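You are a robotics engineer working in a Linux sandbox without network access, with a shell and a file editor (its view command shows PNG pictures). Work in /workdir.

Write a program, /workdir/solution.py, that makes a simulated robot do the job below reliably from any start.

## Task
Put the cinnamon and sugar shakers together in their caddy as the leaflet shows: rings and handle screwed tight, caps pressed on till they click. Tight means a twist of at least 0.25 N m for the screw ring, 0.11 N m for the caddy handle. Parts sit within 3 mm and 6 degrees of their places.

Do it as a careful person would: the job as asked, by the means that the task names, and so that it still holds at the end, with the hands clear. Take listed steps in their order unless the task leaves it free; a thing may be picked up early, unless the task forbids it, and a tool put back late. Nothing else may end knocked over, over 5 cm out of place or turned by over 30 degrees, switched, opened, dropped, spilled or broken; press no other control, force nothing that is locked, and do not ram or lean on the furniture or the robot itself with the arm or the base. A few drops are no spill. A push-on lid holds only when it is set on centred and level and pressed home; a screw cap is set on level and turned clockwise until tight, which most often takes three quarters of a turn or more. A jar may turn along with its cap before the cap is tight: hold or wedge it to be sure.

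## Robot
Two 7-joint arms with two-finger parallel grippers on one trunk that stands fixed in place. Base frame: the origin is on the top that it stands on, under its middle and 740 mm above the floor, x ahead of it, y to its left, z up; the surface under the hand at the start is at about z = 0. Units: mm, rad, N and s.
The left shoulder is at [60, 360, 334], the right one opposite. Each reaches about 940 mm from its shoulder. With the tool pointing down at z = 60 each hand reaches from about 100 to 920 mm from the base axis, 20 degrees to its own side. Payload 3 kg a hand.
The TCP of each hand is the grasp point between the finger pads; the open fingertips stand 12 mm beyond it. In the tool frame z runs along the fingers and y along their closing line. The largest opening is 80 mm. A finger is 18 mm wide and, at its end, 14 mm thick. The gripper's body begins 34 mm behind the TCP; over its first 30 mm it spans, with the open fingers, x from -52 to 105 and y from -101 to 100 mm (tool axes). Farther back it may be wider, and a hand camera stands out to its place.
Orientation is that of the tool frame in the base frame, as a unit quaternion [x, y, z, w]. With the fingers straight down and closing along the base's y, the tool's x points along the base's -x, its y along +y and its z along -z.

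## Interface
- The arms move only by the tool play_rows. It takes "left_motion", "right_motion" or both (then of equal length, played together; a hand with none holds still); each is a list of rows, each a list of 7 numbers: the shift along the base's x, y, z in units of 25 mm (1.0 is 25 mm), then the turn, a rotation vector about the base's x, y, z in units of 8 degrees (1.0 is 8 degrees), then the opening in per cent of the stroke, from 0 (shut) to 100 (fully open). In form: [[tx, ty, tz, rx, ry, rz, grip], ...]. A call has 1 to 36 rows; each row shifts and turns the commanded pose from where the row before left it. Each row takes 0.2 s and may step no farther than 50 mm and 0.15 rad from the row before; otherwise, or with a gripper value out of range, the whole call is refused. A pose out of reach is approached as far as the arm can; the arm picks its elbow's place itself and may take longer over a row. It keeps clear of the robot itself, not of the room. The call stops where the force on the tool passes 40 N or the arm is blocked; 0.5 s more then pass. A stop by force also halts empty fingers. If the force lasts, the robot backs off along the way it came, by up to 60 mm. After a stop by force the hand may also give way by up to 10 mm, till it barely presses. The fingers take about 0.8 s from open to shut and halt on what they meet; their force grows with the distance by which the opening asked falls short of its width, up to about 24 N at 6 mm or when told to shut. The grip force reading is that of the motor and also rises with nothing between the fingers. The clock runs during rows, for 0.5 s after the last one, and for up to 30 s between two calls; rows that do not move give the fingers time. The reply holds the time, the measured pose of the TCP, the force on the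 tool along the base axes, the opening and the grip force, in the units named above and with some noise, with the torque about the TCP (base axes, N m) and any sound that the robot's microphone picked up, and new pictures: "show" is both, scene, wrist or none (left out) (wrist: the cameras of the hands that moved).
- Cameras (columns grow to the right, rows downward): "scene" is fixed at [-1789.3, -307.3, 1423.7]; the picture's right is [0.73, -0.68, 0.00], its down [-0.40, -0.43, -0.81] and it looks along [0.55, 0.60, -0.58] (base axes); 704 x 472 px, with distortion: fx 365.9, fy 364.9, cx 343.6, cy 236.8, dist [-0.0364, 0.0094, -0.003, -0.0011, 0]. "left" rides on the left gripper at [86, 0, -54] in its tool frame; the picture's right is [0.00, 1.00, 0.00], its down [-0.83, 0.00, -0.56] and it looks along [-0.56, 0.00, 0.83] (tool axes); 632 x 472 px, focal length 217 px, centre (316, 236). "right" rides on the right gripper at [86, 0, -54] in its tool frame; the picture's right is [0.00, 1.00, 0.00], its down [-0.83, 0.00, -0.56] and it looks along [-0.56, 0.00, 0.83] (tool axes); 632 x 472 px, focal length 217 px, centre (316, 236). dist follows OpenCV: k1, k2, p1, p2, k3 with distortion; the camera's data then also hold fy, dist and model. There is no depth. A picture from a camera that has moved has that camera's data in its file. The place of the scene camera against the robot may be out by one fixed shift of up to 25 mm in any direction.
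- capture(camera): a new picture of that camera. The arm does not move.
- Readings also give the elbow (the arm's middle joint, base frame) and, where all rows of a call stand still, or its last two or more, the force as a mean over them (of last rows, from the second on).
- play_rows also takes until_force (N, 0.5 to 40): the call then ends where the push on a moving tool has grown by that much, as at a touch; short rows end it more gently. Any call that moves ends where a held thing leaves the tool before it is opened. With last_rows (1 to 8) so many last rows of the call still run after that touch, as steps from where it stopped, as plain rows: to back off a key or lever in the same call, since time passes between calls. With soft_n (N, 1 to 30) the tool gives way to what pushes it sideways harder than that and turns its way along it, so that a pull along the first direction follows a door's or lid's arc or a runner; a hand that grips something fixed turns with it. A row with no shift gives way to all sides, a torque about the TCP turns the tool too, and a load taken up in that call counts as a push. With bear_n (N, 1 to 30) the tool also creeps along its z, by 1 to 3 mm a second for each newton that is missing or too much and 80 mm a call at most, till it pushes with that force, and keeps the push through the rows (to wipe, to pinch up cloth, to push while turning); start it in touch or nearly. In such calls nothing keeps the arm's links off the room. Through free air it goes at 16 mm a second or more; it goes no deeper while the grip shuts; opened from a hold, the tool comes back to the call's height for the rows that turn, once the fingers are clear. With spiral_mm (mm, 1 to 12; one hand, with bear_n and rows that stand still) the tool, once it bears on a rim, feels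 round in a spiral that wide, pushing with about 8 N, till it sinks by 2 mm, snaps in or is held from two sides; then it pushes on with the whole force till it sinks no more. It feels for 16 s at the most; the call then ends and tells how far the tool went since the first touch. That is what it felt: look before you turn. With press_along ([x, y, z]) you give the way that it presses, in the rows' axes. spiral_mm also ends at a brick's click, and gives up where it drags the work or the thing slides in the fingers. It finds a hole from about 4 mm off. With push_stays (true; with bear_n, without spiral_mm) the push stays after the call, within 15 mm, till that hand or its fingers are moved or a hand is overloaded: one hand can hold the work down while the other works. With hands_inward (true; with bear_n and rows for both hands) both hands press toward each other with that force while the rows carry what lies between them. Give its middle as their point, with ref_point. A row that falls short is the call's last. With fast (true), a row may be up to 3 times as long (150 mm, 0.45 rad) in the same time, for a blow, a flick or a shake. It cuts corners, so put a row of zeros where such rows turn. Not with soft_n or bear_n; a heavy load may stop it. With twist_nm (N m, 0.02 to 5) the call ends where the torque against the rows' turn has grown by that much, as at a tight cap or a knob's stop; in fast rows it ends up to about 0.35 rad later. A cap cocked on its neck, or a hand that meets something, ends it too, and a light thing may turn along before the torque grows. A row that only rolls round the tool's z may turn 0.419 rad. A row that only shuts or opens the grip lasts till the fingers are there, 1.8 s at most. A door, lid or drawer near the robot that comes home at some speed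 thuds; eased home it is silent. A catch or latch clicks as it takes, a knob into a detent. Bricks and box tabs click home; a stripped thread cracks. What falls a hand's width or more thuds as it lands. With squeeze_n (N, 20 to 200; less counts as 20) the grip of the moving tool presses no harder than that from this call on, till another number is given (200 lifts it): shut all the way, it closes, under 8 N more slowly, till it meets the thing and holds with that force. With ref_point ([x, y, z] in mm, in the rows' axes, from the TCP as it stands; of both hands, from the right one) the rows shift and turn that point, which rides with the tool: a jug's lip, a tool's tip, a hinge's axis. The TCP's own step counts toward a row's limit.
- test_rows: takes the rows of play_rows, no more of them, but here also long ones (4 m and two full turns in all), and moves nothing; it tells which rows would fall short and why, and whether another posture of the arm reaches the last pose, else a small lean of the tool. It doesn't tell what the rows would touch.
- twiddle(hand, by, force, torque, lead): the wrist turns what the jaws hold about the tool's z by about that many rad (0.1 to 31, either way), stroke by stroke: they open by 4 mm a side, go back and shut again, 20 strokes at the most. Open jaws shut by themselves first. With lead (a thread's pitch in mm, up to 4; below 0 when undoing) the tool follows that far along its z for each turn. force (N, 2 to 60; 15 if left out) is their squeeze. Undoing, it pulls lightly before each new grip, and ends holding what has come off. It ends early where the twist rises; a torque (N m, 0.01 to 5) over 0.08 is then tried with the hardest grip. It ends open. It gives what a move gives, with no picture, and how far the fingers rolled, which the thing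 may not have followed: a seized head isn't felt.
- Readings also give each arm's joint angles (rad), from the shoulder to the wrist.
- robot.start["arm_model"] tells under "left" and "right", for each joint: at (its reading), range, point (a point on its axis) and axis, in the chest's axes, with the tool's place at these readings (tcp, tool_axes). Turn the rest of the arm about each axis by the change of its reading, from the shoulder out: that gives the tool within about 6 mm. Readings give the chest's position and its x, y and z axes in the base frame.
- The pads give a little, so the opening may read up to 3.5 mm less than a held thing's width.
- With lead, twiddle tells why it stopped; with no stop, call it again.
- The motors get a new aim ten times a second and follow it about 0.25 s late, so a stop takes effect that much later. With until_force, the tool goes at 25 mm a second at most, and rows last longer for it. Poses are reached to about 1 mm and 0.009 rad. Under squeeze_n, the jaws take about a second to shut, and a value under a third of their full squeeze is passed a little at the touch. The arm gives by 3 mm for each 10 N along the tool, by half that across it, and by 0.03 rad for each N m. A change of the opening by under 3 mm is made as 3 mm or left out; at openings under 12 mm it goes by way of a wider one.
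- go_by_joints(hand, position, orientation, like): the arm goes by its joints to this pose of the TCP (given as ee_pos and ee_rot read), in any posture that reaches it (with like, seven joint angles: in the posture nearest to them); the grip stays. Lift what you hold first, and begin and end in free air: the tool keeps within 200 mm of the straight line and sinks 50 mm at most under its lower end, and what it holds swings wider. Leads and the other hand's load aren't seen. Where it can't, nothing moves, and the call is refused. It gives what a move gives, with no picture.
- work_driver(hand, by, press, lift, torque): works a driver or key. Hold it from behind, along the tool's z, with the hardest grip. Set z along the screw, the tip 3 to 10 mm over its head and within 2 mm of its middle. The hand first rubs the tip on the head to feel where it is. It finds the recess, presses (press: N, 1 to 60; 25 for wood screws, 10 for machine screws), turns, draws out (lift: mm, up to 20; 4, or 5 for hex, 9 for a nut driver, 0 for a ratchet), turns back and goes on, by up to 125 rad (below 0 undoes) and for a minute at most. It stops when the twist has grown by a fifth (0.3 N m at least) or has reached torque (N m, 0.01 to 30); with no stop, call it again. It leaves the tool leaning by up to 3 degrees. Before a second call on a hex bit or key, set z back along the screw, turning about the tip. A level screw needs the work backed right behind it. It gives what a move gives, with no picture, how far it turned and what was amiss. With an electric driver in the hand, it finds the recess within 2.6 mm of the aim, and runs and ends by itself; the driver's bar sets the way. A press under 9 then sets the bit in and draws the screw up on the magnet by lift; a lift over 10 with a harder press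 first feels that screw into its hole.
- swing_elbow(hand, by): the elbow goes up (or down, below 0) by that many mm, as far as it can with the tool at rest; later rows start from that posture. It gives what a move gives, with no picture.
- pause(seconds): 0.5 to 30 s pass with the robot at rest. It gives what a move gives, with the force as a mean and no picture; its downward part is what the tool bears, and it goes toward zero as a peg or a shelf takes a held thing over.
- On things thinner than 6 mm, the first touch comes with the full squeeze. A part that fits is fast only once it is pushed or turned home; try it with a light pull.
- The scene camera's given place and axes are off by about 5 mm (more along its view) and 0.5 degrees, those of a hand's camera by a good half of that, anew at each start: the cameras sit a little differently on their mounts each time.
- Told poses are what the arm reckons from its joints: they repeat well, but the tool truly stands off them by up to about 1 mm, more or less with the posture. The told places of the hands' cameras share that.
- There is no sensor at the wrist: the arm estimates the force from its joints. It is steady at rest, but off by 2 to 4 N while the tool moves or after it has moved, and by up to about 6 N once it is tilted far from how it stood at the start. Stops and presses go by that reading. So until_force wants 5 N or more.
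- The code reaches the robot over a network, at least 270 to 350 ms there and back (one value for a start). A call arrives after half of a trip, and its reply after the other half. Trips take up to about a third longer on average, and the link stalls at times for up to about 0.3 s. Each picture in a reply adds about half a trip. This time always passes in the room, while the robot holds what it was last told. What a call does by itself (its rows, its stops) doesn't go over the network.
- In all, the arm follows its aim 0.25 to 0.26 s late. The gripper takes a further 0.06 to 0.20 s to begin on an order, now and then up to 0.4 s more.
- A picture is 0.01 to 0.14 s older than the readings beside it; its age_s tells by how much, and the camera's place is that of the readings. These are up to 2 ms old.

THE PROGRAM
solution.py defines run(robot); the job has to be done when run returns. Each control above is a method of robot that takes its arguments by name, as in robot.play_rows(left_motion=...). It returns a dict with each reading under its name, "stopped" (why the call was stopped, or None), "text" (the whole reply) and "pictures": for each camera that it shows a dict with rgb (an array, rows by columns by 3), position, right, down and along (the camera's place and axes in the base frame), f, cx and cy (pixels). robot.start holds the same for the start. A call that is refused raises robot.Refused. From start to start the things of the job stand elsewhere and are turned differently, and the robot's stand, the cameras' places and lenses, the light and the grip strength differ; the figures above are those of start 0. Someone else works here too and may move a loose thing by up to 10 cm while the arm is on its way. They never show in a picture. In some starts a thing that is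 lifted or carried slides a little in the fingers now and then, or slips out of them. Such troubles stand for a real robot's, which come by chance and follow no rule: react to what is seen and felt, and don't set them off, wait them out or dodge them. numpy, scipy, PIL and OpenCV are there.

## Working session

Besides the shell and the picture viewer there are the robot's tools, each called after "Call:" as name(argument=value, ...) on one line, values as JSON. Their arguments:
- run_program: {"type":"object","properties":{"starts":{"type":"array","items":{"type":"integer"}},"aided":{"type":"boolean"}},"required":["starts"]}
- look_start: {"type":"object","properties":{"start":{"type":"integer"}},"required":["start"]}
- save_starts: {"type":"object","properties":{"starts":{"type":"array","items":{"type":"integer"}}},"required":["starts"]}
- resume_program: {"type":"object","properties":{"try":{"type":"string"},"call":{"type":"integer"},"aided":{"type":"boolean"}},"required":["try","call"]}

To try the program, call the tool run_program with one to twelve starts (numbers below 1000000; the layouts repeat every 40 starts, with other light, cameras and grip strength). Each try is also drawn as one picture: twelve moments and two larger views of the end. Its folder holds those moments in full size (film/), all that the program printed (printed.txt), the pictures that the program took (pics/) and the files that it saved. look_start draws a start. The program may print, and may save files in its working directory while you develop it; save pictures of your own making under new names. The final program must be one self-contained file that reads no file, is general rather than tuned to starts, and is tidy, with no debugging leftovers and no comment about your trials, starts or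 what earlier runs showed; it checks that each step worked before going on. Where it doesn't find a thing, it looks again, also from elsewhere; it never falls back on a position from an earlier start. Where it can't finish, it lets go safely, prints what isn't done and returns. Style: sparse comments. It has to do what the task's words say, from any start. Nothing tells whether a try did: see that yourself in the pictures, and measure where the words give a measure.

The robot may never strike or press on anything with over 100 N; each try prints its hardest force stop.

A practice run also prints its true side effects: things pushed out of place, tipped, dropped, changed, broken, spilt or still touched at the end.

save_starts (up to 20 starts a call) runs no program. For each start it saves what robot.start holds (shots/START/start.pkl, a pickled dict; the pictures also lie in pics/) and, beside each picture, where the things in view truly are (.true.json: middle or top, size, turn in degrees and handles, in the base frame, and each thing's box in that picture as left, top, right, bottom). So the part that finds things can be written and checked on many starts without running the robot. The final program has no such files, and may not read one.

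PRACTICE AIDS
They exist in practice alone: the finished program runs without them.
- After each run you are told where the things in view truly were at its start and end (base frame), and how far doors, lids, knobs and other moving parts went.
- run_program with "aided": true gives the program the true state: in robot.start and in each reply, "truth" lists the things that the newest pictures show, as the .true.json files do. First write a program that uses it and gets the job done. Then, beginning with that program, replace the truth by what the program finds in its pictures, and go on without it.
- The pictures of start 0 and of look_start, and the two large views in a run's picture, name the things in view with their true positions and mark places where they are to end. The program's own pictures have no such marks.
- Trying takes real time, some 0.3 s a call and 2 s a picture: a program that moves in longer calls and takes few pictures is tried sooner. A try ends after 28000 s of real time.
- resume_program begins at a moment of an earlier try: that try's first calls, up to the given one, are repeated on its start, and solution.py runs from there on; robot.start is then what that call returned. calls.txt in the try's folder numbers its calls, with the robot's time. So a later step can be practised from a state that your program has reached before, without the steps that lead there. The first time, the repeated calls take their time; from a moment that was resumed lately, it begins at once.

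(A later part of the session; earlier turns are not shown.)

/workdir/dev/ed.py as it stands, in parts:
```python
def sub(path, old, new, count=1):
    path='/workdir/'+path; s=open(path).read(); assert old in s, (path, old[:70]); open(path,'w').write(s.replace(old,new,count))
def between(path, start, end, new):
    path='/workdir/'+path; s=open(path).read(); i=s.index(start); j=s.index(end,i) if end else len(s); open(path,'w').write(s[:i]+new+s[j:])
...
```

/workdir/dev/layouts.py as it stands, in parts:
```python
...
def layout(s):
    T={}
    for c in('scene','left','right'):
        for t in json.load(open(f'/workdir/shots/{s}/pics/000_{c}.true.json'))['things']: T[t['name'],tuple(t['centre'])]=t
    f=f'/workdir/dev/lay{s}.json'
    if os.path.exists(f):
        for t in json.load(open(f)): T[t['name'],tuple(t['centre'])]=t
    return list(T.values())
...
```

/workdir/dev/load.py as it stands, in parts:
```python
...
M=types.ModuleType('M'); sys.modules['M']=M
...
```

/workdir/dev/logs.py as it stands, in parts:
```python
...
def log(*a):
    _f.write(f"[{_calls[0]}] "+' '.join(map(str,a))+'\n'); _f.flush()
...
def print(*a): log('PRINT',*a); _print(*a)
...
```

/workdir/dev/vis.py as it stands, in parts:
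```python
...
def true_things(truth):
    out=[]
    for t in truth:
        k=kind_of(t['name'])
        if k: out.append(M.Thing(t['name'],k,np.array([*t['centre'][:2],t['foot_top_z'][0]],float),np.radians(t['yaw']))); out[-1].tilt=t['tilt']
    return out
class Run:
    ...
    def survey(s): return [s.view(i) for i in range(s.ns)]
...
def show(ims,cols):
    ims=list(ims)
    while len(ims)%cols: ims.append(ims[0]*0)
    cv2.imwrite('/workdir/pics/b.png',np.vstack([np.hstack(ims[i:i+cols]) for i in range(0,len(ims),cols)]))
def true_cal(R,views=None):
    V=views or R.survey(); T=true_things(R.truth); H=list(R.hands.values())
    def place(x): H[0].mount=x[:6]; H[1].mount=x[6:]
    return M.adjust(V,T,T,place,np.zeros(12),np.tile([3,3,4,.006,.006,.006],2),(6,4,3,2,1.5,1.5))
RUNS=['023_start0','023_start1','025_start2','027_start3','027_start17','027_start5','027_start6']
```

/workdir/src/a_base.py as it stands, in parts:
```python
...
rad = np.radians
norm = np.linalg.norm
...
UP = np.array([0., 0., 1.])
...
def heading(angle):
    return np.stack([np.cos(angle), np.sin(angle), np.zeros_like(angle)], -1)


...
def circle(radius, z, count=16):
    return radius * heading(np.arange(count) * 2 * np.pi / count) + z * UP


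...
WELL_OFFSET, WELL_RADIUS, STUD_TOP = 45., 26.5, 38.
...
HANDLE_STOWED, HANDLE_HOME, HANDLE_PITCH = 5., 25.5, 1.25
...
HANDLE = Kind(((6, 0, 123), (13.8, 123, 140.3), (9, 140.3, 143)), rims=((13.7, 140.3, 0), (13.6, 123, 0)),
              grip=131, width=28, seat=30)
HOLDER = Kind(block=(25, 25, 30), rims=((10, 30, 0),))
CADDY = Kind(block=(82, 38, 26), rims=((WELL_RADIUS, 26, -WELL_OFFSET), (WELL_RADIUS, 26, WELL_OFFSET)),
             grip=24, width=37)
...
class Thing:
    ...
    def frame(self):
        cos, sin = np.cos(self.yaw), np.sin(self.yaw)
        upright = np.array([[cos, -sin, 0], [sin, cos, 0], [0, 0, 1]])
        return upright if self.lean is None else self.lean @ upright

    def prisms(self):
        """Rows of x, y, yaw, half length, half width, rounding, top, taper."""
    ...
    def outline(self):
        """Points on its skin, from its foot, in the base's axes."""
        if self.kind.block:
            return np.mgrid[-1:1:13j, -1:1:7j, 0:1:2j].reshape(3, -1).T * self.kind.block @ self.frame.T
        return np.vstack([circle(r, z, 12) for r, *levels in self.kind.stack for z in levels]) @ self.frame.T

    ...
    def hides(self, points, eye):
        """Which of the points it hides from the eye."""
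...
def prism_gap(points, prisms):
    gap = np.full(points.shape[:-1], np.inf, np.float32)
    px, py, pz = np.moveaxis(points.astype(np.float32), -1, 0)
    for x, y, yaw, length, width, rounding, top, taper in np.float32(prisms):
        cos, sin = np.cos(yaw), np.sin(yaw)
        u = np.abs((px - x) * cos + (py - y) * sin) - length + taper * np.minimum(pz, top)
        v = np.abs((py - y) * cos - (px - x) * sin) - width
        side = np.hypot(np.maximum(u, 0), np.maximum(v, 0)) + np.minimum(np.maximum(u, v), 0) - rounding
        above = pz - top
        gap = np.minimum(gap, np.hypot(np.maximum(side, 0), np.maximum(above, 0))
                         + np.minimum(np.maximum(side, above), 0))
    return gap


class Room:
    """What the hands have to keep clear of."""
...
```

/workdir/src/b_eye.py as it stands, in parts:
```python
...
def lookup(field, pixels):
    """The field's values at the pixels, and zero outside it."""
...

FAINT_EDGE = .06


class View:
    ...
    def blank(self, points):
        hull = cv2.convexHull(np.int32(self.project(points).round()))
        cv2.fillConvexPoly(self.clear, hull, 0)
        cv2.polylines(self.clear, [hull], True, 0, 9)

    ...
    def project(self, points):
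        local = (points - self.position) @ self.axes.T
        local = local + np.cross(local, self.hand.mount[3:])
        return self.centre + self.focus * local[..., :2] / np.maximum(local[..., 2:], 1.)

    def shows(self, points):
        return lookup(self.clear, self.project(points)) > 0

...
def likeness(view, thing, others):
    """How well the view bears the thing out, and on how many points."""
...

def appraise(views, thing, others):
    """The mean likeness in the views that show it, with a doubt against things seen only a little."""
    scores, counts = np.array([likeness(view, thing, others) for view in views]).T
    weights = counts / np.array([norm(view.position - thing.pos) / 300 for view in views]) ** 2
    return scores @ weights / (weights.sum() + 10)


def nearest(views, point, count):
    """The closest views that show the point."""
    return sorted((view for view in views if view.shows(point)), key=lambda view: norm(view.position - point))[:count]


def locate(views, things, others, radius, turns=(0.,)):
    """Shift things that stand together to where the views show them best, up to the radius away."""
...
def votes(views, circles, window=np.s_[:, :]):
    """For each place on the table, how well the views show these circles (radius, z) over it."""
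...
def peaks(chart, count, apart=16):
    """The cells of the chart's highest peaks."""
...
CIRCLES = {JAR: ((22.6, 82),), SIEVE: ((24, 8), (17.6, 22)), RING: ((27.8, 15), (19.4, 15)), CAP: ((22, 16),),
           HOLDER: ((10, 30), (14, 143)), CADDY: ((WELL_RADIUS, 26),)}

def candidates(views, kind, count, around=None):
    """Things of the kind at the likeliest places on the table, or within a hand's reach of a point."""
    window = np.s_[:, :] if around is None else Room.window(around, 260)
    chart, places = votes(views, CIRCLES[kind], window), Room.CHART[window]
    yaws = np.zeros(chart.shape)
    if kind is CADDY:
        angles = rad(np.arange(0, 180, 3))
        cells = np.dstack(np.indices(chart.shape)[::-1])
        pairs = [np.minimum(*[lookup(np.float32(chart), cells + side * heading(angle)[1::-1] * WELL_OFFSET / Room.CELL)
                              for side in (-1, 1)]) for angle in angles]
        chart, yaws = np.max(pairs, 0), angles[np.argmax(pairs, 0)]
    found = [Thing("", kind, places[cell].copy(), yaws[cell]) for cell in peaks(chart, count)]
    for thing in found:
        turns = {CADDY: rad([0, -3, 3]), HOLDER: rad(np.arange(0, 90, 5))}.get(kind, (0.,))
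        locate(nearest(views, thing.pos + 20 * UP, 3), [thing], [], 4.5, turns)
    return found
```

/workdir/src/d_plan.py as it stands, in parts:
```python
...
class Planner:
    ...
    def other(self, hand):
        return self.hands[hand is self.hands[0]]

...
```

```bash
cd /workdir && for f in dev/aid.py dev/logs.py dev/vis.py dev/t6.py dev/load.py dev/ed.py dev/lg.sh dev/pics.py dev/mklay.py; do echo "#### $f"; cat $f; done; ls; ls runs 2>/dev/null | tail -40
```

```text
#### dev/aid.py


class Eye: pass
class View:
    def __init__(s,pic,hand): s.pic=pic; s.hand=hand
NAMES={'shaker caddy':('caddy',CADDY),'handle holder':('holder',HOLDER),'caddy handle':('handle',HANDLE)}
def _foot(t):
    return np.array([*t['centre'][:2],t['foot_top_z'][0]],float)
def _true(job,thing):
    nm='screw ring' if thing.kind is RING else {v[0]:k for k,v in NAMES.items()}.get(thing.name,thing.name)
    c=[t for t in job.readings['truth'] if t['name']==nm]
    if thing.kind is RING:
        o=next(t for t in job.things.values() if t.kind is RING and t is not thing)
        c=[t for t in c if norm(_foot(t)[:2]-o.pos[:2])>12]
    return min(c,key=lambda t:norm(_foot(t)-thing.pos),default=None)
def _survey(job):
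    seen={}
    def snap(h,name):
        h.look(); PICS[-1]['name']=name
        for t in job.readings['truth']: seen[t['name'],tuple(t['centre'])]=t
    for h in job.hands: h.travel(np.r_[h.pose[:2],380,h.pose[3:]])
    for h in job.hands: job.park(h)
    for h,ys in((job.hands[1],(-350,-120)),(job.hands[0],(110,340,570))):
        for i,y in enumerate(ys):
            for x,t in((390,24),(230,34))[::1-2*(i%2)]:
                p=np.array([0,0,0,0,rad(t)]); p[:3]=np.array([x,y,350.])-axes(p)@[86,0,-54]
                if x==390 and i==0:
                    top=moved(p,(0,0,70)); h.jump(top,h.arm.solve(top[None])[0][0])
                h.travel(p,step=48); snap(h,f'{x}_{y}')
        job.park(h)
    C=np.mean([t['centre'] for t in seen.values() if any(k in t['name'] for k in('shaker','sieve','ring','cap','handle'))],0)
    for h in job.hands:
        sg=-h.arm.sense; p=np.array([330,sg*min(sg*C[1]+60,60),200,0,0]); b=h.arm.bearing(p)
        for i,d in enumerate((1.5,0,-1.5,-3.0)):
            p[3]=b+sg*d
            if i==0:
                top=moved(p,(0,0,135)); h.jump(top,h.arm.solve(top[None])[0][0])
            h.travel(p,turn=.145); snap(h,f'cal{h.side}{i}')
        job.park(h)
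    rings=list(PARTS[2])
    for t in seen.values():
        nm=t['name']; yaw=rad(t['yaw']); kind={'shaker':JAR,'sieve':SIEVE,'ring':RING,'cap':CAP}.get(nm.split()[-1])
        if nm in NAMES: nm,kind=NAMES[nm]
        if kind is RING:
            if not rings: continue
            nm=rings.pop(0)
        if kind: job.things[nm]=Thing(nm,kind,_foot(t),yaw)
        elif nm=='leaflet': job.room.add_leaflet(_foot(t)-96.5*heading(yaw+np.pi/2),yaw+np.pi/2)
        elif nm=='fruit dish': job.room.fixed.append((*t['centre'][:2],yaw,80,105,0,36,0))
    if 'holder' not in job.things: job.things['holder']=Thing('holder',HOLDER,job.things['handle'].pos*[1,1,0])
def _update(job,held=None):
    for th in job.things.values():
        t=_true(job,th)
        if t and th is not held:
            if norm(_foot(t)[:2]-th.pos[:2])>5: log('MOVED',th.name,th.pos,'->',t['centre'],t['tilt'])
            th.pos=_foot(t); th.yaw=rad(t['yaw'])
def _spot(job,hand,thing):
    hand.look(); PICS[-1]['name']='spot '+thing.name; _update(job); t=_true(job,thing)
    log('spot',thing.name,t and (t['centre'],t['foot_top_z'],t['tilt']))
    return t is not None and t['tilt']<5
def _inspect(job,hand,under):
    part=hand.load.part; hand.look(); PICS[-1]['name']='inspect '+part.name
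    part.pos=hand.tcp+hand.tool@hand.load.foot; _update(job,part); t=_true(job,part)
    f=(_foot(t)-hand.tcp)@hand.tool*[1,0,1]
    log('inspect',part.name,'slide',(f-hand.load.foot).round(1),'tilt',t['tilt'], 'SLID' if norm(f-hand.load.foot)>2 or t['tilt']>2 else '')
    if norm(f-hand.load.foot)>2: hand.load.foot=f
def _find(job,thing):
    h=min(job.hands,key=lambda h:h.pose[2]); return _spot(job,h,thing)
Looker.survey=_survey; Looker.spot=_spot; Looker.inspect=_inspect; Looker.find_again=_find
#### dev/logs.py


import pickle, time, traceback
PICS=[]; _f=open('log.txt','w'); _calls=[0]; _J=[]
np.set_printoptions(precision=2,suppress=True,linewidth=200)
def log(*a):
    _f.write(f"[{_calls[0]}] "+' '.join(map(str,a))+'\n'); _f.flush()
_print=print
def print(*a): log('PRINT',*a); _print(*a)
class _Spy:
    def __init__(s,r): s.r=r; s.start=r.start; s.Refused=r.Refused
    def __getattr__(s,n):
        def f(**k):
            _calls[0]+=1
            try: r=getattr(s.r,n)(**k)
            except s.r.Refused as e: _calls[0]-=1; log('REFUSED',n,e); raise
            ex=[l for l in r['text'].splitlines() if l.startswith('heard')]
            if n=='test_rows' and 'fall short' in r['text']: log('TEST',r['text'][:300])
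            if n!='test_rows' and (r.get('stopped') or ex):
                h='left' if 'left_motion' in k or k.get('hand')=='left' else 'right'
                log('  ',n,h,r.get(h+'_ee_pos'),r.get(h+'_wrist_force'),(r.get('stopped') or '')[:110],ex)
            if k.get('spiral_mm'): log('SPIRAL',[l for l in r['text'].splitlines() if not l.startswith(("left_","right_","chest","head","time"))])
            if n=='capture':
                h=k['camera']; hd=next(x for x in _J[0].hands if x.side==h)
                PICS.append(dict(name='',call=_calls[0],hand=h,pic=r['pictures'][h],pose=(hd.tcp,hd.tool),opening=hd.opening,q=hd.q,truth=r.get('truth'),
                    load=hd.load and (hd.load.part.name,hd.load.foot.copy(),hd.load.axis.copy()),things={t.name:(t.pos.copy(),t.yaw,t.on and t.on.name) for t in _J[0].things.values()}))
            return r
        return f
def _trace(cls,name):
    g=getattr(cls,name)
    def f(self,*a,**k):
        d=lambda x: x.name if isinstance(x,Thing) else f'{x.hand.side}:{x.pose[:3].round()} y{np.degrees(x.pose[3]):.0f} t{np.degrees(x.pose[4]):.0f}' if isinstance(x,Stance) else str(x) if isinstance(x,np.ndarray) and x.size==3 else ''
        log(name.upper(),*[d(x) for x in a],*[d(x) for x in k.values()]); return g(self,*a,**k)
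    setattr(cls,name,f)
for _n in('bring','set_aside','grasp','deliver','run_down','tighten','press','screw_handle','take_stance','recover'): _trace(Job,_n)
_init=Job.__init__
def _i(self,r): _J.append(self); _init(self,r)
Job.__init__=_i
_run=run
def run(robot):
    t=time.process_time()
    try: _run(_Spy(robot))
    except Exception: log(traceback.format_exc()); _print(traceback.format_exc()[-700:])
    finally:
        pickle.dump(PICS,open('log.pkl','wb')); log('cpu',time.process_time()-t)
#### dev/vis.py
from load import *
import cv2,glob
from types import SimpleNamespace as NS
KIND={'shaker caddy':M.CADDY,'handle holder':M.HOLDER,'caddy handle':M.HANDLE}
def kind_of(n): return KIND.get(n) or ({'shaker':M.JAR,'sieve':M.SIEVE,'ring':M.RING,'cap':M.CAP}.get(n.split()[-1]))
def true_things(truth):
    out=[]
    for t in truth:
        k=kind_of(t['name'])
        if k: out.append(M.Thing(t['name'],k,np.array([*t['centre'][:2],t['foot_top_z'][0]],float),np.radians(t['yaw']))); out[-1].tilt=t['tilt']
    return out
class Run:
    def __init__(s,name):
        s.name=name; s.P=pickle.load(open(f'/workdir/runs/{name}/log.pkl','rb')); s.hands={h:NS(side=h,mount=np.zeros(6)) for h in('left','right')}
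        s.ns=next((i for i,p in enumerate(s.P) if not(p['name'][:1].isdigit() or p['name'][:3] in('cal','sur'))),len(s.P))
        T={}
        for p in s.P[:s.ns]:
            for t in p['truth']: T.setdefault((t['name'],tuple(t['centre'])),t)
        s.truth=list(T.values())
    def view(s,i):
        p=s.P[i]; h=s.hands[p['hand']]; h.tcp,h.tool=p['pose'][:2]; h.opening=p['opening']
        v=M.View(p['pic'],h); v.rgb=p['pic']['rgb']; v.tcp,v.tool=h.tcp,h.tool; return v
    def survey(s): return [s.view(i) for i in range(s.ns)]
def draw(v,things,others=None,crop=(0,632,0,472),sc=1):
    x0,x1,y0,y1=crop
    im=np.ascontiguousarray(v.rgb[:,:,::-1]).copy(); im[v.clear==0,0]=200
    im=cv2.resize(im[y0:y1,x0:x1],None,fx=sc,fy=sc,interpolation=cv2.INTER_CUBIC)
    for t in things:
        p,n=v.trace(t,things if others is None else others)
        if len(p):
          for u in v.project(t.pos+p@t.frame.T): cv2.circle(im,tuple(np.int32((u-[x0,y0]+.5)*sc)),0 if sc<2 else 1,(0,255,0),-1)
    return im
def show(ims,cols):
    ims=list(ims)
    while len(ims)%cols: ims.append(ims[0]*0)
    cv2.imwrite('/workdir/pics/b.png',np.vstack([np.hstack(ims[i:i+cols]) for i in range(0,len(ims),cols)]))
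def true_cal(R,views=None):
    V=views or R.survey(); T=true_things(R.truth); H=list(R.hands.values())
    def place(x): H[0].mount=x[:6]; H[1].mount=x[6:]
    return M.adjust(V,T,T,place,np.zeros(12),np.tile([3,3,4,.006,.006,.006],2),(6,4,3,2,1.5,1.5))
RUNS=['023_start0','023_start1','025_start2','027_start3','027_start17','027_start5','027_start6']
#### dev/t6.py
from vis import *
K={'JAR':M.JAR,'SIEVE':M.SIEVE,'RING':M.RING,'CAP':M.CAP,'HOLDER':M.HOLDER,'CADDY':M.CADDY}
for n in sys.argv[1:] or RUNS[:4]:
    R=Run(n); V=R.survey(); T=true_things(R.truth); t0=time.process_time(); print(n)
    for nm,k in K.items():
        out=[]
        for c in M.candidates(V[:10],k,6 if k.stack else 3):
            t=min(T,key=lambda t:M.norm((t.pos-c.pos)[:2])+(t.kind is not k)); d=M.norm((t.pos-c.pos)[:2])
            vs=M.nearest(V[:10],c.pos+20*M.UP,3)
            out.append(f"{('*' if t.kind is k and d<8 else t.name.split()[-1][:3] if d<30 else '-')}{M.appraise(vs,c,[]) if vs else 0:.2f}")
        print('  ',nm,*out)
    print(round(time.process_time()-t0,1))
#### dev/load.py
import sys,types,pickle,time,numpy as np,os
sys.path.insert(0,'/workdir/dev'); from layouts import *
M=types.ModuleType('M'); sys.modules['M']=M
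for f in sorted(os.listdir('/workdir/src')):
    if f.endswith('.py'): exec(compile(open(f'/workdir/src/{f}').read(),f'/workdir/src/{f}','exec'),M.__dict__)
def world(s):
    st=pickle.load(open(f'/workdir/shots/{s}/start.pkl','rb')); H=[M.Hand(None,x,st) for x in('left','right')]
    room=M.Room(); fill(M,room,layout(s)); return H,room,M.Planner(room,H)
np.set_printoptions(precision=2,suppress=True,linewidth=160)
#### dev/ed.py
def sub(path, old, new, count=1):
    path='/workdir/'+path; s=open(path).read(); assert old in s, (path, old[:70]); open(path,'w').write(s.replace(old,new,count))
def between(path, start, end, new):
    path='/workdir/'+path; s=open(path).read(); i=s.index(start); j=s.index(end,i) if end else len(s); open(path,'w').write(s[:i]+new+s[j:])
A,B,C,P,L,J='src/a_base.py','src/b_eye.py','src/c_hand.py','src/d_plan.py','src/e_look.py','src/f_job.py'
#### dev/lg.sh
#!/bin/bash
# lg.sh RUN from to : compact log
awk -v a=${2:-0} -v b=${3:-9999} '{n=substr($1,2)+0} n>=a && n<=b' /workdir/runs/$1/log.txt | sed -e 's/stopped in row \([0-9]*\) ([a-z]* hand): the /r\1 /' -e 's/; the commanded.*\[/ [/' -e 's/force on the tool changed by as much as was asked/touch/' -e 's/  */ /g' | cut -c1-${4:-170}
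#### dev/pics.py
import sys,pickle,numpy as np,cv2
# pics.py RUN idx,idx "x0,x1,y0,y1" scale cols
P=pickle.load(open(f'/workdir/runs/{sys.argv[1]}/log.pkl','rb'))
sel=sys.argv[2]
idx=[int(i) for i in sel.split(',')] if sel[0].isdigit() else [i for i,p in enumerate(P) if sel in p['name']]
x0,x1,y0,y1=map(int,sys.argv[3].split(',')); s=float(sys.argv[4]); cols=int(sys.argv[5])
T=[]
for i in idx:
    im=cv2.resize(np.ascontiguousarray(P[i]['pic']['rgb'][y0:y1,x0:x1,::-1]),None,fx=s,fy=s,interpolation=cv2.INTER_CUBIC)
    cv2.putText(im,f"{i} {P[i]['name']}",(3,12),0,.4,(0,255,0),1); T.append(im)
while len(T)%cols: T.append(T[0]*0)
cv2.imwrite('/workdir/pics/b.png',np.vstack([np.hstack(T[i:i+cols]) for i in range(0,len(T),cols)]))
#### dev/mklay.py
import pickle,glob,json,re,os,numpy as np
# complete layouts from the survey pictures of logged runs
for f in sorted(glob.glob('/workdir/runs/*/log.pkl')):
    s=int(re.search(r'start(\d+)',f)[1])%40
    if int(f.split('/')[3][:3])<20 or os.path.exists(f'/workdir/dev/lay{s}.json'): continue
    P=pickle.load(open(f,'rb')); T={}
    for p in P[:18]:
        if re.match(r'\d+_|cal|survey',p.get('name','')):
            for t in p.get('truth') or []: T.setdefault((t['name'],tuple(t['centre'])),t)
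    if len(T)>=11: json.dump(list(T.values()),open(f'/workdir/dev/lay{s}.json','w'),default=lambda o:np.asarray(o).tolist()); print('new',s,len(T))
__pycache__
dev
mk.sh
pics
runs
shots
solution.py
src
start0
tab.py
002_start1
004_start4
005_start4
006_start4
007_start4
008_start4
009_start4
010_start4
011_start4
012_start4
013_start4
014_start4
015_start4
016_start4
017_start4
018_start4
019_start4
020_start16
020_start31
021_start4
022_start4
023_start0
023_start1
024_start2
024_start3
025_start2
025_start3
026_start2
027_start17
027_start3
027_start5
027_start6
028_start6
```

```bash
cd /workdir/dev && cat > t7.py <<'E'
from vis import *
R=Run(sys.argv[1]); V=R.survey()
show([cv2.resize(v.rgb[:,:,::-1],None,fx=.75,fy=.75,interpolation=cv2.INTER_AREA) for v in V[:12]],4)
for t in R.truth: print(t['name'],t['centre'],t['yaw'])
E
python3 t7.py 027_start5; cat layouts.py
```

```text
shaker caddy [290.0, 52.0, 19.0] -83.0
cinnamon shaker [300.0, -209.0, 41.0] 123.0
gold sieve [229.0, 274.0, 12.0] -83.0
sugar shaker [427.0, 210.0, 41.0] 152.0
silver sieve [205.0, -318.0, 12.0] 128.0
screw ring [407.0, -267.0, 7.0] -76.0
brown cap [388.0, 79.0, 8.0] 27.0
screw ring [208.0, -119.0, 7.0] 63.0
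white cap [200.0, 1.0, 8.0] -170.0
candied cherry [373.0, -495.0, 14.0] 20.0
candied cherry [317.0, -498.0, 14.0] -1.0
candied orange [374.0, -563.0, 12.0] -15.0
fruit dish [317.0, -530.0, 6.0] -90.0
candied orange [261.0, -497.0, 12.0] 18.0
candied pumpkin strip [319.0, -562.0, 11.0] 9.0
candied fig [257.0, -561.0, 18.0] -15.0
caddy handle [321.0, 200.0, 77.0] 87.0
leaflet [581.0, 30.0, 133.0] -92.0
handle holder [321.0, 200.0, 15.0] -93.0
import json,pickle,glob,numpy as np,os
def layout(s):
    T={}
    for c in('scene','left','right'):
        for t in json.load(open(f'/workdir/shots/{s}/pics/000_{c}.true.json'))['things']: T[t['name'],tuple(t['centre'])]=t
    f=f'/workdir/dev/lay{s}.json'
    if os.path.exists(f):
        for t in json.load(open(f)): T[t['name'],tuple(t['centre'])]=t
    return list(T.values())
def fill(M,room,truth):
    K={'shaker caddy':M.CADDY,'handle holder':M.HOLDER,'caddy handle':M.HANDLE}
    n=0
    for t in truth:
        nm=t['name']; c=np.array(t['centre'],float); c[2]=t['foot_top_z'][0]; yaw=np.radians(t['yaw'])
        k=K.get(nm) or {'shaker':M.JAR,'sieve':M.SIEVE,'ring':M.RING,'cap':M.CAP}.get(nm.split()[-1])
        if nm=='screw ring': n+=1; nm=f'ring {n}'
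        if k: room.things[nm]=M.Thing(nm,k,c,yaw)
        elif nm=='leaflet': room.add_leaflet(c*[1,1,0]-96.5*M.heading(yaw+np.pi/2),yaw+np.pi/2)
        elif nm=='fruit dish': room.fixed.append((c[0],c[1],yaw,80,105,0,36,0))
    T=room.things
    if 'caddy handle' in T and 'handle holder' not in T: T['handle holder']=M.Thing('handle holder',M.HOLDER,T['caddy handle'].pos*[1,1,0])
    if 'caddy handle' not in T and 'handle holder' in T: T['caddy handle']=M.Thing('caddy handle',M.HANDLE,T['handle holder'].pos+[0,0,5])
    for a,b in(('caddy handle','handle'),('handle holder','holder'),('shaker caddy','caddy')):
        if a in T: T[b]=T.pop(a); T[b].name=b
```

View /workdir/pics/b.png

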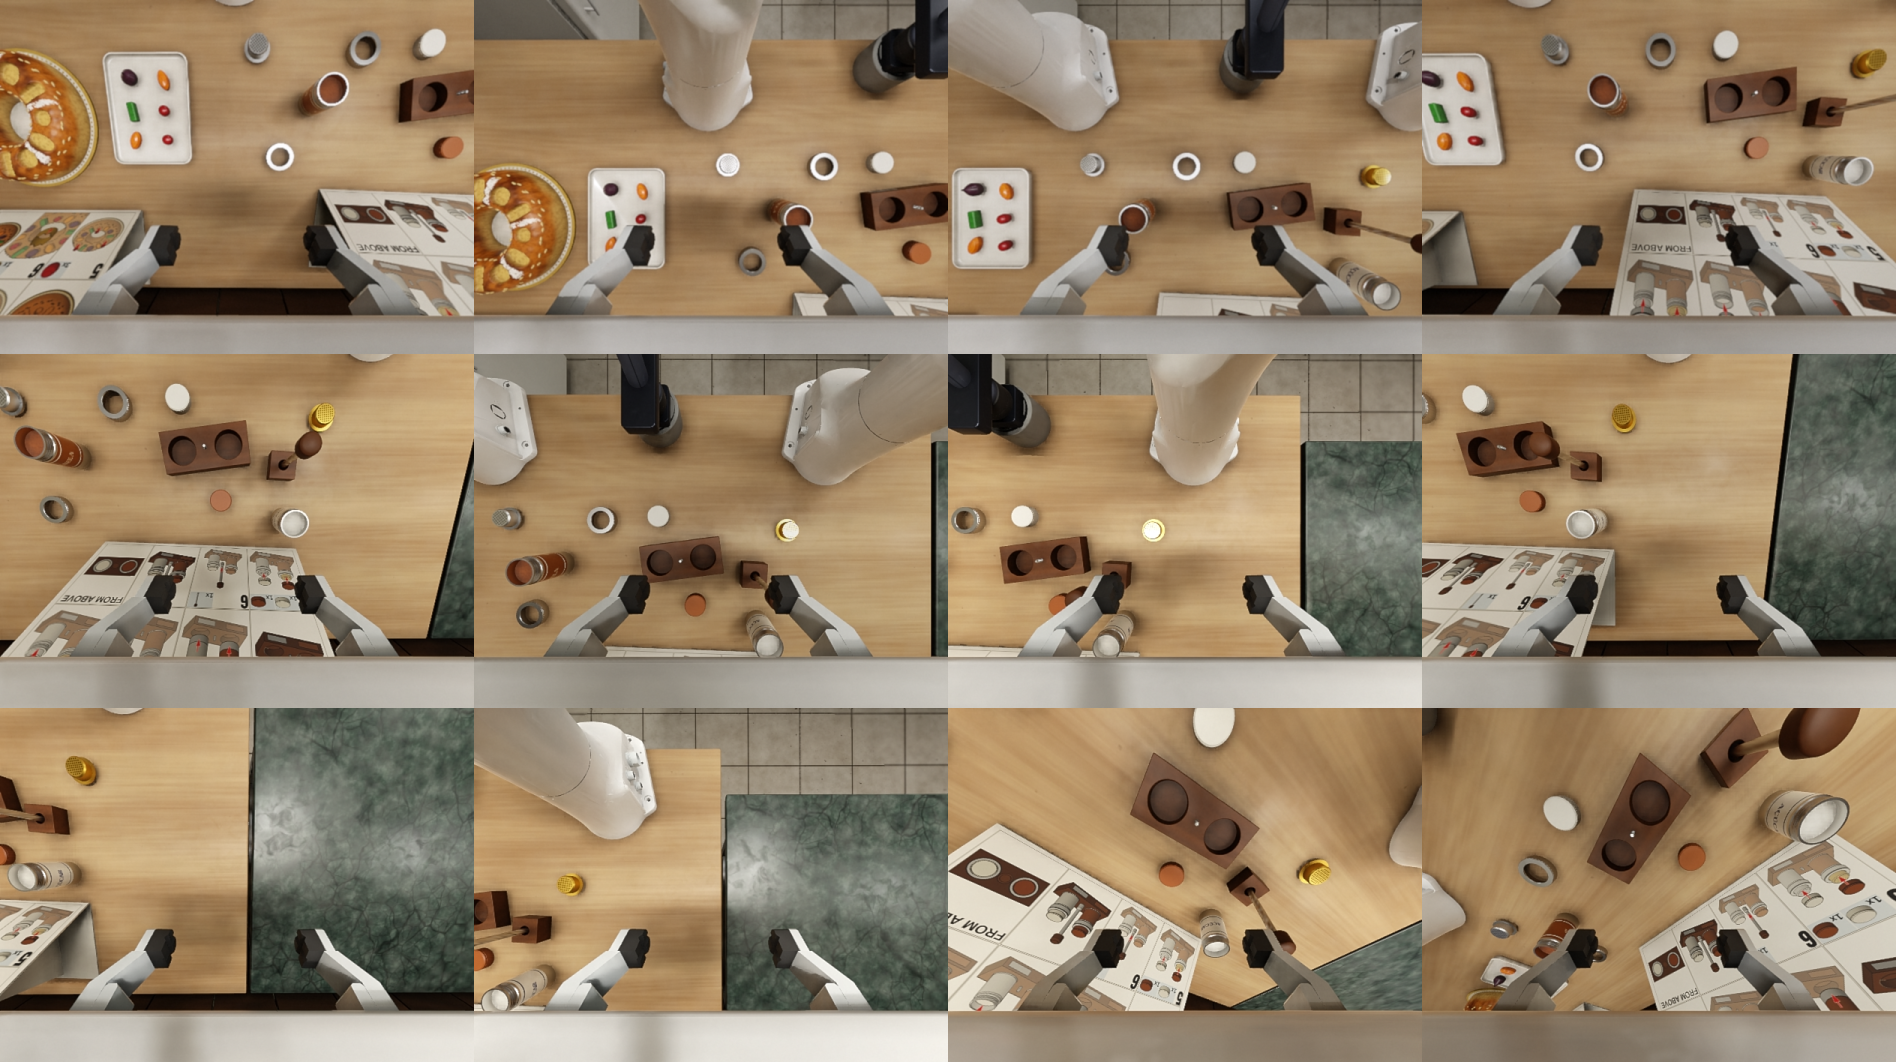

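```bash
cd /workdir/dev && cat > t8.py <<'E'
from layouts import *
import collections
D=collections.defaultdict(list)
for s in range(40):
    for t in layout(s):
        n=t['name']
        if n=='leaflet': n+=' 2' if t['centre'][1]<-600 else ''
        D[n].append([*t['centre'][:2],t['foot_top_z'][1]])
for n,v in D.items():
    v=np.array(v); print(n,len(v),v.min(0),v.max(0))
print(sorted([tuple(map(int,x[:2])) for x in D['leaflet']]))
print(sorted([tuple(map(int,x[:2])) for x in D['fruit dish']]))
E
python3 t8.py; grep -h MOVED ../runs/02*/log.txt | cut -c1-150 | head -20
```

```text
shaker caddy 40 [  86. -409.   38.] [367. 363.  38.]
cinnamon shaker 38 [ 115. -422.   82.] [449. 612.  82.]
gold sieve 37 [  59. -284.   23.] [438. 720.  23.]
sugar shaker 38 [ 64. -79.  82.] [506. 728.  82.]
silver sieve 37 [  93. -378.   23.] [437. 512.  23.]
screw ring 75 [  21. -453.   15.] [446. 501.  15.]
brown cap 38 [  74. -464.   16.] [439. 322.  16.]
white cap 37 [  54. -138.   16.] [489. 695.  16.]
caddy handle 37 [165. 127. 148.] [429. 743. 148.]
leaflet 41 [ 466. -280.  265.] [623. 473. 265.]
candied cherry 48 [ 267. -648.   23.] [373.   5.  23.]
candied orange 41 [ 211. -713.   19.] [374.   3.  19.]
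fruit dish 23 [ 267. -930.   12.] [317. -30.  12.]
candied pumpkin strip 17 [ 269. -712.   19.] [319. -62.  19.]
candied fig 12 [ 207. -661.   32.] [257. -61.  32.]
handle holder 30 [165. 127.  30.] [429. 743.  30.]
leaflet 2 3 [ 573. -780.  265.] [ 623. -680.  265.]
paper crown 1 [ 302. -675.   40.] [ 302. -675.   40.]
[(466, 85), (510, 24), (529, -56), (529, 161), (532, -74), (539, 163), (554, -33), (555, 89), (558, -73), (560, -135), (574, -21), (575, -21), (576, -55), (578, -95), (578, 101), (581, 29), (581, 30), (582, -29), (582, 42), (582, 57), (589, -116), (590, -102), (590, -52), (590, -30), (591, 338), (592, -202), (595, -163), (596, -77), (597, -170), (597, -103), (597, 62), (598, -55), (599, 289), (603, -106), (605, 473), (606, 26), (608, -87), (608, 44), (617, 37), (618, -93), (623, -280)]
[(267, -680), (267, -580), (267, -480), (317, -930), (317, -630), (317, -630), (317, -630), (317, -630), (317, -630), (317, -630), (317, -630), (317, -530), (317, -530), (317, -530), (317, -530), (317, -530), (317, -530), (317, -530), (317, -530), (317, -530), (317, -430), (317, -230), (317, -30)]
[373] MOVED white cap [353.43  87.11   0.  ] -> [300.0, 119.0, 8.0] 0
[399] MOVED white cap [340.88  23.1    0.  ] -> [339.0, 49.0, 8.0] 0
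[108] MOVED sugar shaker [506.02 126.77   0.  ] -> [522.0, 128.0, 41.0] 0
[434] MOVED cinnamon shaker [349. -97.   8.] -> [361.0, -99.0, 49.0] 0
[434] MOVED gold sieve [349. -97.  84.] -> [362.0, -99.0, 95.0] 0
[434] MOVED sugar shaker [ 333. -183.    8.] -> [321.0, -177.0, 49.0] 0
[434] MOVED silver sieve [ 333. -183.   84.] -> [321.0, -177.0, 95.0] 0
[434] MOVED first ring [349. -97.  79.] -> [361.0, -99.0, 86.0] 0
[434] MOVED brown cap [349. -97.  95.] -> [362.0, -99.0, 103.0] 0
[434] MOVED second ring [ 333. -183.   79.] -> [321.0, -177.0, 86.0] 0
[434] MOVED white cap [ 333. -183.   95.] -> [321.0, -177.0, 103.0] 0
[120] MOVED caddy [380. -39.   0.] -> [375.0, -38.0, 19.0] 0
[120] MOVED cinnamon shaker [372. -84.   8.] -> [362.0, -80.0, 49.0] 0
```

```bash
cd /workdir/dev && cat > t9.py <<'E'
from vis import *
K={'JAR':M.JAR,'SIEVE':M.SIEVE,'RING':M.RING,'CAP':M.CAP}
for n in sys.argv[1:] or RUNS:
    R=Run(n); V=R.survey(); T=true_things(R.truth); true_cal(R,V); print(n)
    for t in T:
        if t.kind not in K.values(): continue
        out=[]
        for nm,k in K.items():
            c=M.Thing('',k,t.pos.copy()); O=[o for o in T if o is not t]
            vs=M.nearest(V,c.pos+20*M.UP,6); M.locate(vs,[c],O,4.5)
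            out.append(f"{nm}{'*' if k is t.kind else ' '}{M.appraise(vs,c,O):.2f}")
        print(f'  {t.name:16s}',*out)
E
python3 t9.py 023_start0 025_start2 027_start5
```

```text
023_start0
  cinnamon shaker  JAR*0.69 SIEVE 0.23 RING 0.25 CAP 0.33
  gold sieve       JAR 0.12 SIEVE*0.66 RING 0.31 CAP 0.45
  sugar shaker     JAR*0.54 SIEVE 0.19 RING 0.24 CAP 0.30
  silver sieve     JAR 0.16 SIEVE*0.63 RING 0.30 CAP 0.46
  screw ring       JAR 0.21 SIEVE 0.34 RING*0.77 CAP 0.39
  brown cap        JAR 0.13 SIEVE 0.33 RING 0.29 CAP*0.74
  screw ring       JAR 0.13 SIEVE 0.32 RING*0.86 CAP 0.40
  white cap        JAR 0.10 SIEVE 0.23 RING 0.22 CAP*0.69
025_start2
  cinnamon shaker  JAR*0.73 SIEVE 0.32 RING 0.33 CAP 0.44
  gold sieve       JAR 0.17 SIEVE*0.75 RING 0.38 CAP 0.54
  sugar shaker     JAR*0.64 SIEVE 0.28 RING 0.28 CAP 0.35
  silver sieve     JAR 0.20 SIEVE*0.74 RING 0.39 CAP 0.47
  screw ring       JAR 0.19 SIEVE 0.36 RING*0.79 CAP 0.48
  brown cap        JAR 0.17 SIEVE 0.41 RING 0.30 CAP*0.80
  screw ring       JAR 0.23 SIEVE 0.38 RING*0.85 CAP 0.43
  white cap        JAR 0.13 SIEVE 0.24 RING 0.23 CAP*0.75
027_start5
  cinnamon shaker  JAR*0.59 SIEVE 0.24 RING 0.27 CAP 0.35
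  gold sieve       JAR 0.16 SIEVE*0.69 RING 0.34 CAP 0.51
  sugar shaker     JAR*0.66 SIEVE 0.24 RING 0.28 CAP 0.32
  silver sieve     JAR 0.19 SIEVE*0.57 RING 0.30 CAP 0.44
  screw ring       JAR 0.16 SIEVE 0.34 RING*0.67 CAP 0.35
  brown cap        JAR 0.16 SIEVE 0.37 RING 0.26 CAP*0.75
  screw ring       JAR 0.20 SIEVE 0.32 RING*0.78 CAP 0.39
  white cap        JAR 0.15 SIEVE 0.25 RING 0.24 CAP*0.72
```

```bash
cd /workdir/dev && cat > e13.py <<'E'
from ed import *
between(B,'def appraise(','def nearest(','''def appraise(views, things, others):
    """The mean likeness in the views that show them, with a doubt against things seen only a little."""
    total, weight = 0., 10.
    for view in views:
        for thing in things:
            score, count = likeness(view, thing, others)
            share = count / (norm(view.position - thing.pos) / 300) ** 2
            total, weight = total + score * share, weight + share
    return total / weight


''')
between(B,'def candidates(','','''def candidates(views, kind, count, around=None):
    """Things of the kind at the likeliest places on the table, or within a hand's reach of a point."""
    window = np.s_[:, :] if around is None else Room.window(around, 260)
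    chart, places = votes(views, CIRCLES[kind], window), Room.CHART[window]
    yaws = np.zeros(chart.shape)
    if kind is CADDY:
        angles = rad(np.arange(0, 180, 3))
        cells = np.dstack(np.indices(chart.shape)[::-1])
        pairs = [np.minimum(*[lookup(np.float32(chart), cells + side * heading(angle)[1::-1] * WELL_OFFSET / Room.CELL)
                              for side in (-1, 1)]) for angle in angles]
        chart, yaws = np.max(pairs, 0), angles[np.argmax(pairs, 0)]
    return [Thing("", kind, places[cell].copy(), yaws[cell]) for cell in peaks(chart, count)]


def identify(views, kinds, known=(), around=None):
    """The best matches on the table for a list of kinds, clear of each other and of the known things."""
    options = []
    for kind in dict.fromkeys(kinds):
        for thing in candidates(views, kind, 3 if kind.block else 7, around):
            group = [thing]
            if kind is HOLDER:
                group.append(Thing("", HANDLE, thing.pos + HANDLE_STOWED * UP))
            close = nearest(views, thing.pos + 20 * UP, 4)
            turns = {CADDY: rad([0, -3, 3]), HOLDER: rad(np.arange(0, 90, 5))}.get(kind, (0.,))
            locate(close, group, [*known, *group], 4.5, turns)
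            options.append((appraise(close, group, [*known, *group]), thing))
    found, wanted = [], list(kinds)
    for score, thing in sorted(options, key=first_item, reverse=True):
        taken = [row for other in (*known, *found) for row in other.prisms()]
        if score > SURE and thing.kind in wanted and prism_gap(thing.pos + thing.outline() * [1, 1, 0], taken).min() > -3:
            log("found", thing.pos, round(score, 2))
            found.append(thing)
            wanted.remove(thing.kind)
    return found


def colours(views, points, things):
    """The colour, as logarithms, at each of the points in each view that shows nearly all of them."""
    for view in views:
        shown = view.shows(points)
        for thing in things:
            shown &= ~thing.hides(points, view.position)
        if shown.mean() > .8:
            yield view, lookup(view.image, view.project(points))


def warmth(views, thing):
    """How much redder than blue its top is."""
    top = thing.pos + circle(9, thing.kind.stack[-1][2])
    return np.median([np.median(colour[:, 0] - colour[:, 2]) for _, colour in colours(views, top, [])])


def bare_table(views, things):
    """For each place on the chart, the share of the views that show bare wood there."""
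    samples = []
    for view in views:
        view = copy(view)
        view.clear = view.clear.copy()
        for thing in things:
            if view.project(thing.pos)[1] > -200:
                view.blank(thing.pos + thing.outline())
        pixels = view.project(Room.CHART)
        red, green, blue = np.moveaxis(lookup(view.image, pixels), -1, 0)
        weight = lookup(view.clear, pixels) * (300 / norm(Room.CHART - view.position, axis=-1)) ** 3
        samples.append((view.hand, np.dstack([red - green, green - blue]), weight))
    near = prism_gap(Room.CHART, [row for thing in things for row in thing.prisms()]) < 50
    total, weights = .01, .02
    for hand, tint, weight in samples:
        wood = np.median(np.vstack([t[near & (w > .2)] for h, t, w in samples if h is hand]), axis=0)
        total = total + weight * (norm(tint - wood, axis=-1) < .45 * norm(wood))
        weights = weights + weight
    return total / weights
''')
sub(B,'FAINT_EDGE = .06','FAINT_EDGE = .06\nSURE = .42')
sub(A,'for x, y, yaw, length, width, rounding, top, taper in np.float32(prisms):','for x, y, yaw, length, width, rounding, top, taper in np.float32(prisms):')
E
python3 e13.py; cat >> load.py <<'E'
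M.log=lambda *a: None
E
cat > t10.py <<'E'
from vis import *
ims=[]
for n in sys.argv[1:] or RUNS:
    R=Run(n); V=R.survey(); T=true_things(R.truth); true_cal(R,V); t0=time.process_time()
    b=M.bare_table(V,T); ims.append(np.uint8(255*b)[::-1,::-1]); print(time.process_time()-t0)
show(ims,2)
E
python3 t10.py
```

```text
0.8003152170000001
0.693424738
0.6814045919999998
0.6732011849999999
0.7029910130000001
0.6475762970000005
0.682506140000001
```

View /workdir/pics/b.png

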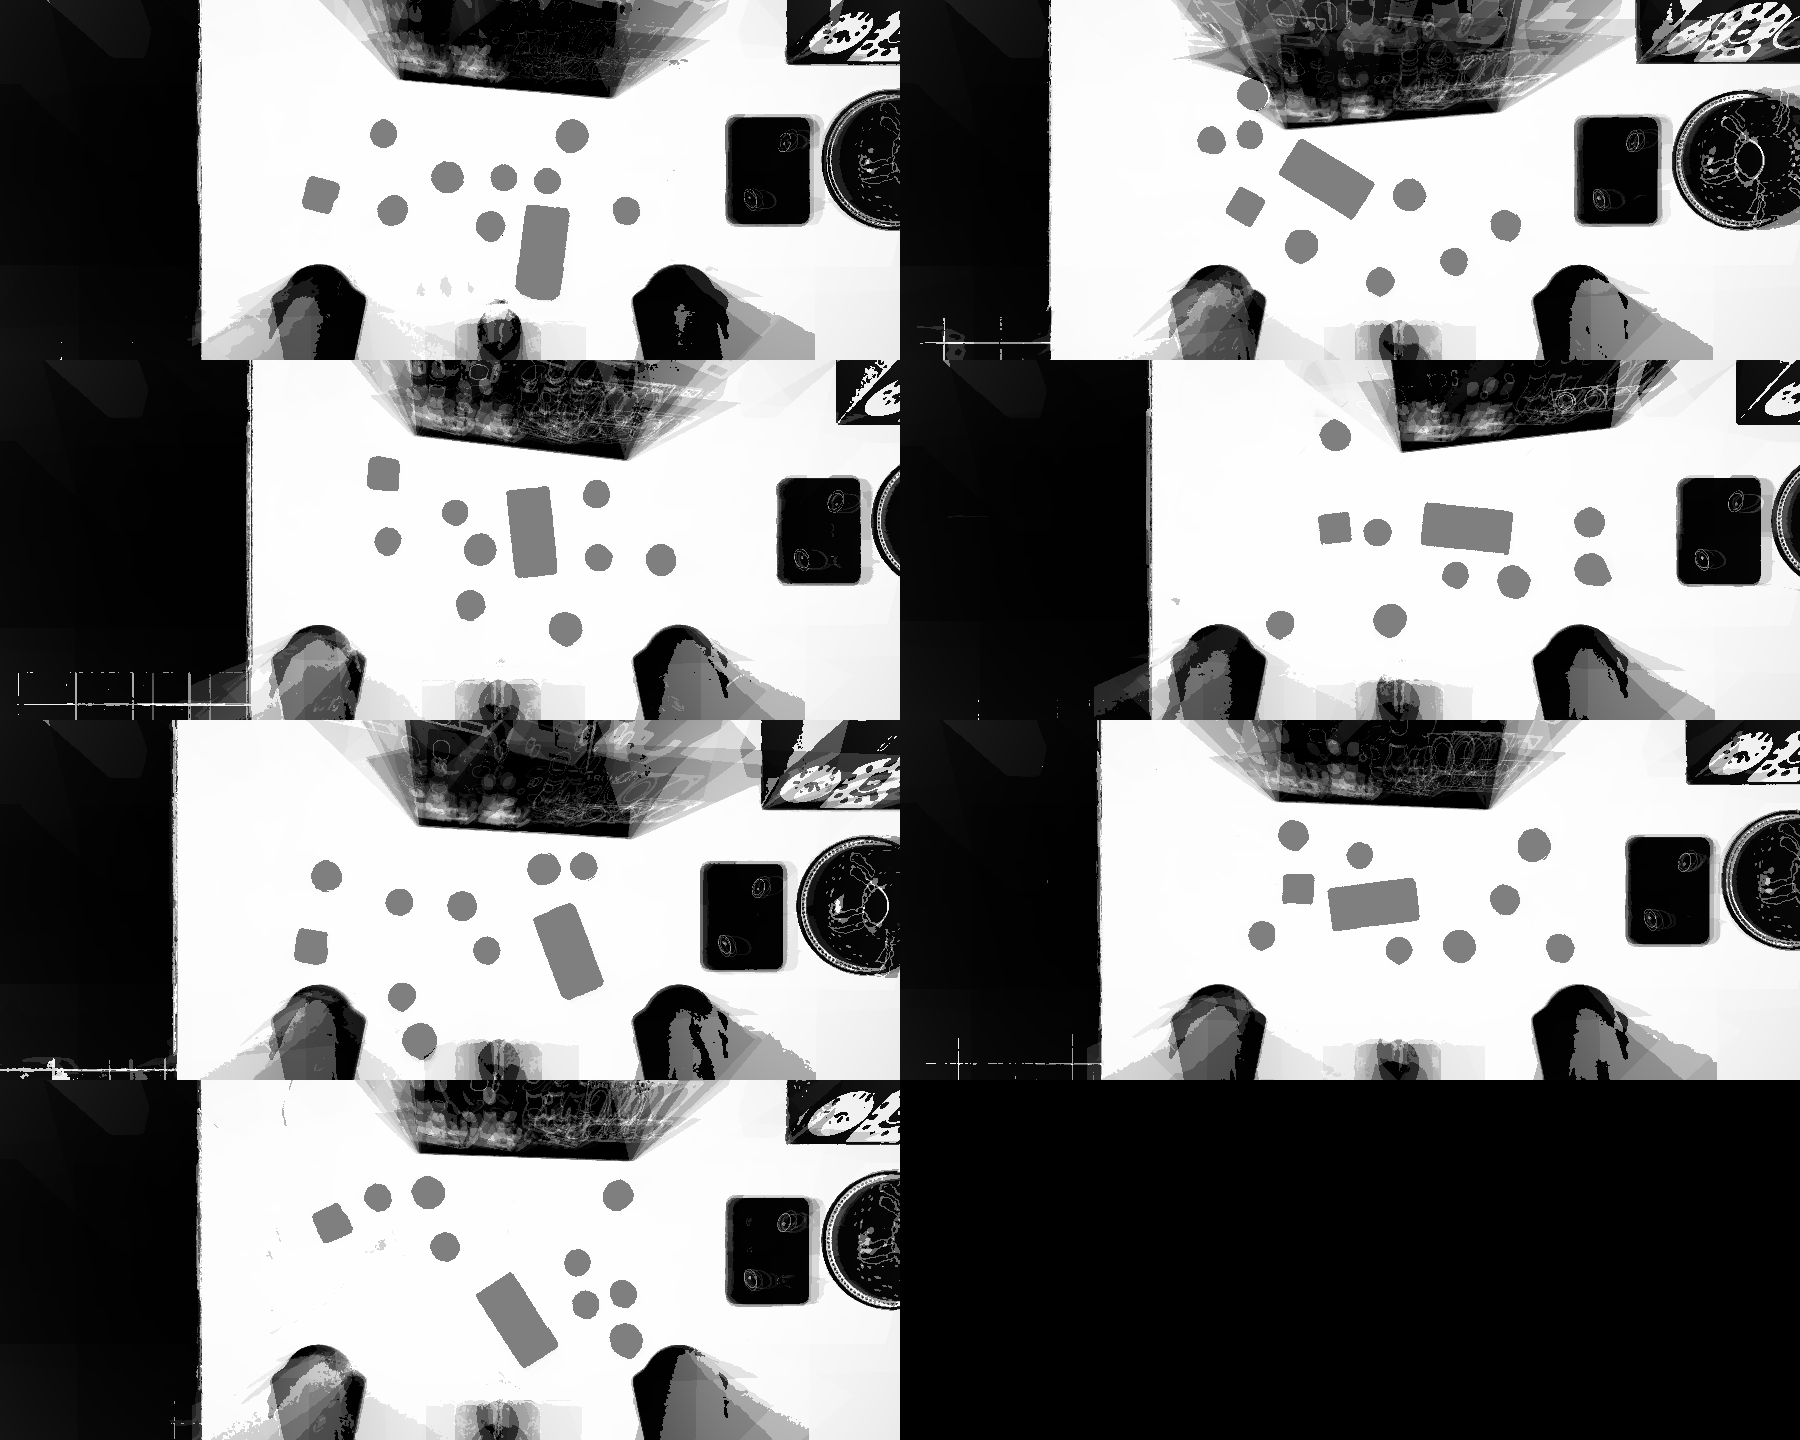

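```bash
cd /workdir/dev && cat > t11.py <<'E'
from vis import *
ims=[]
for n in RUNS:
    R=Run(n); V=R.survey(); T=true_things(R.truth); true_cal(R,V)
    c=next(t for t in T if t.kind is M.CADDY)
    u,w=np.meshgrid(np.arange(-90,90,.5),np.arange(32,-6,-.5))
    for side in(-1,1):
        pts=c.pos+np.stack([u,side*38+0*u,w],-1)@c.frame.T
        nrm=c.frame[:,1]*side; mid=pts[38,180]
        sc=[(v.position-mid)@nrm/M.norm(v.position-mid)**2*300*v.shows(pts[38,60:300:20]).all() for v in V]
        for i in np.argsort(sc)[::-1][:2]:
            v=V[i]; im=M.lookup(np.ascontiguousarray(v.rgb[:,:,::-1]),v.project(pts)).copy(); cv2.putText(im,f'{i} {sc[i]:.2f}',(2,10),0,.4,(0,255,0)); ims.append(im)
show(ims,4)
E
python3 t11.py
```

```text
(no output)
```

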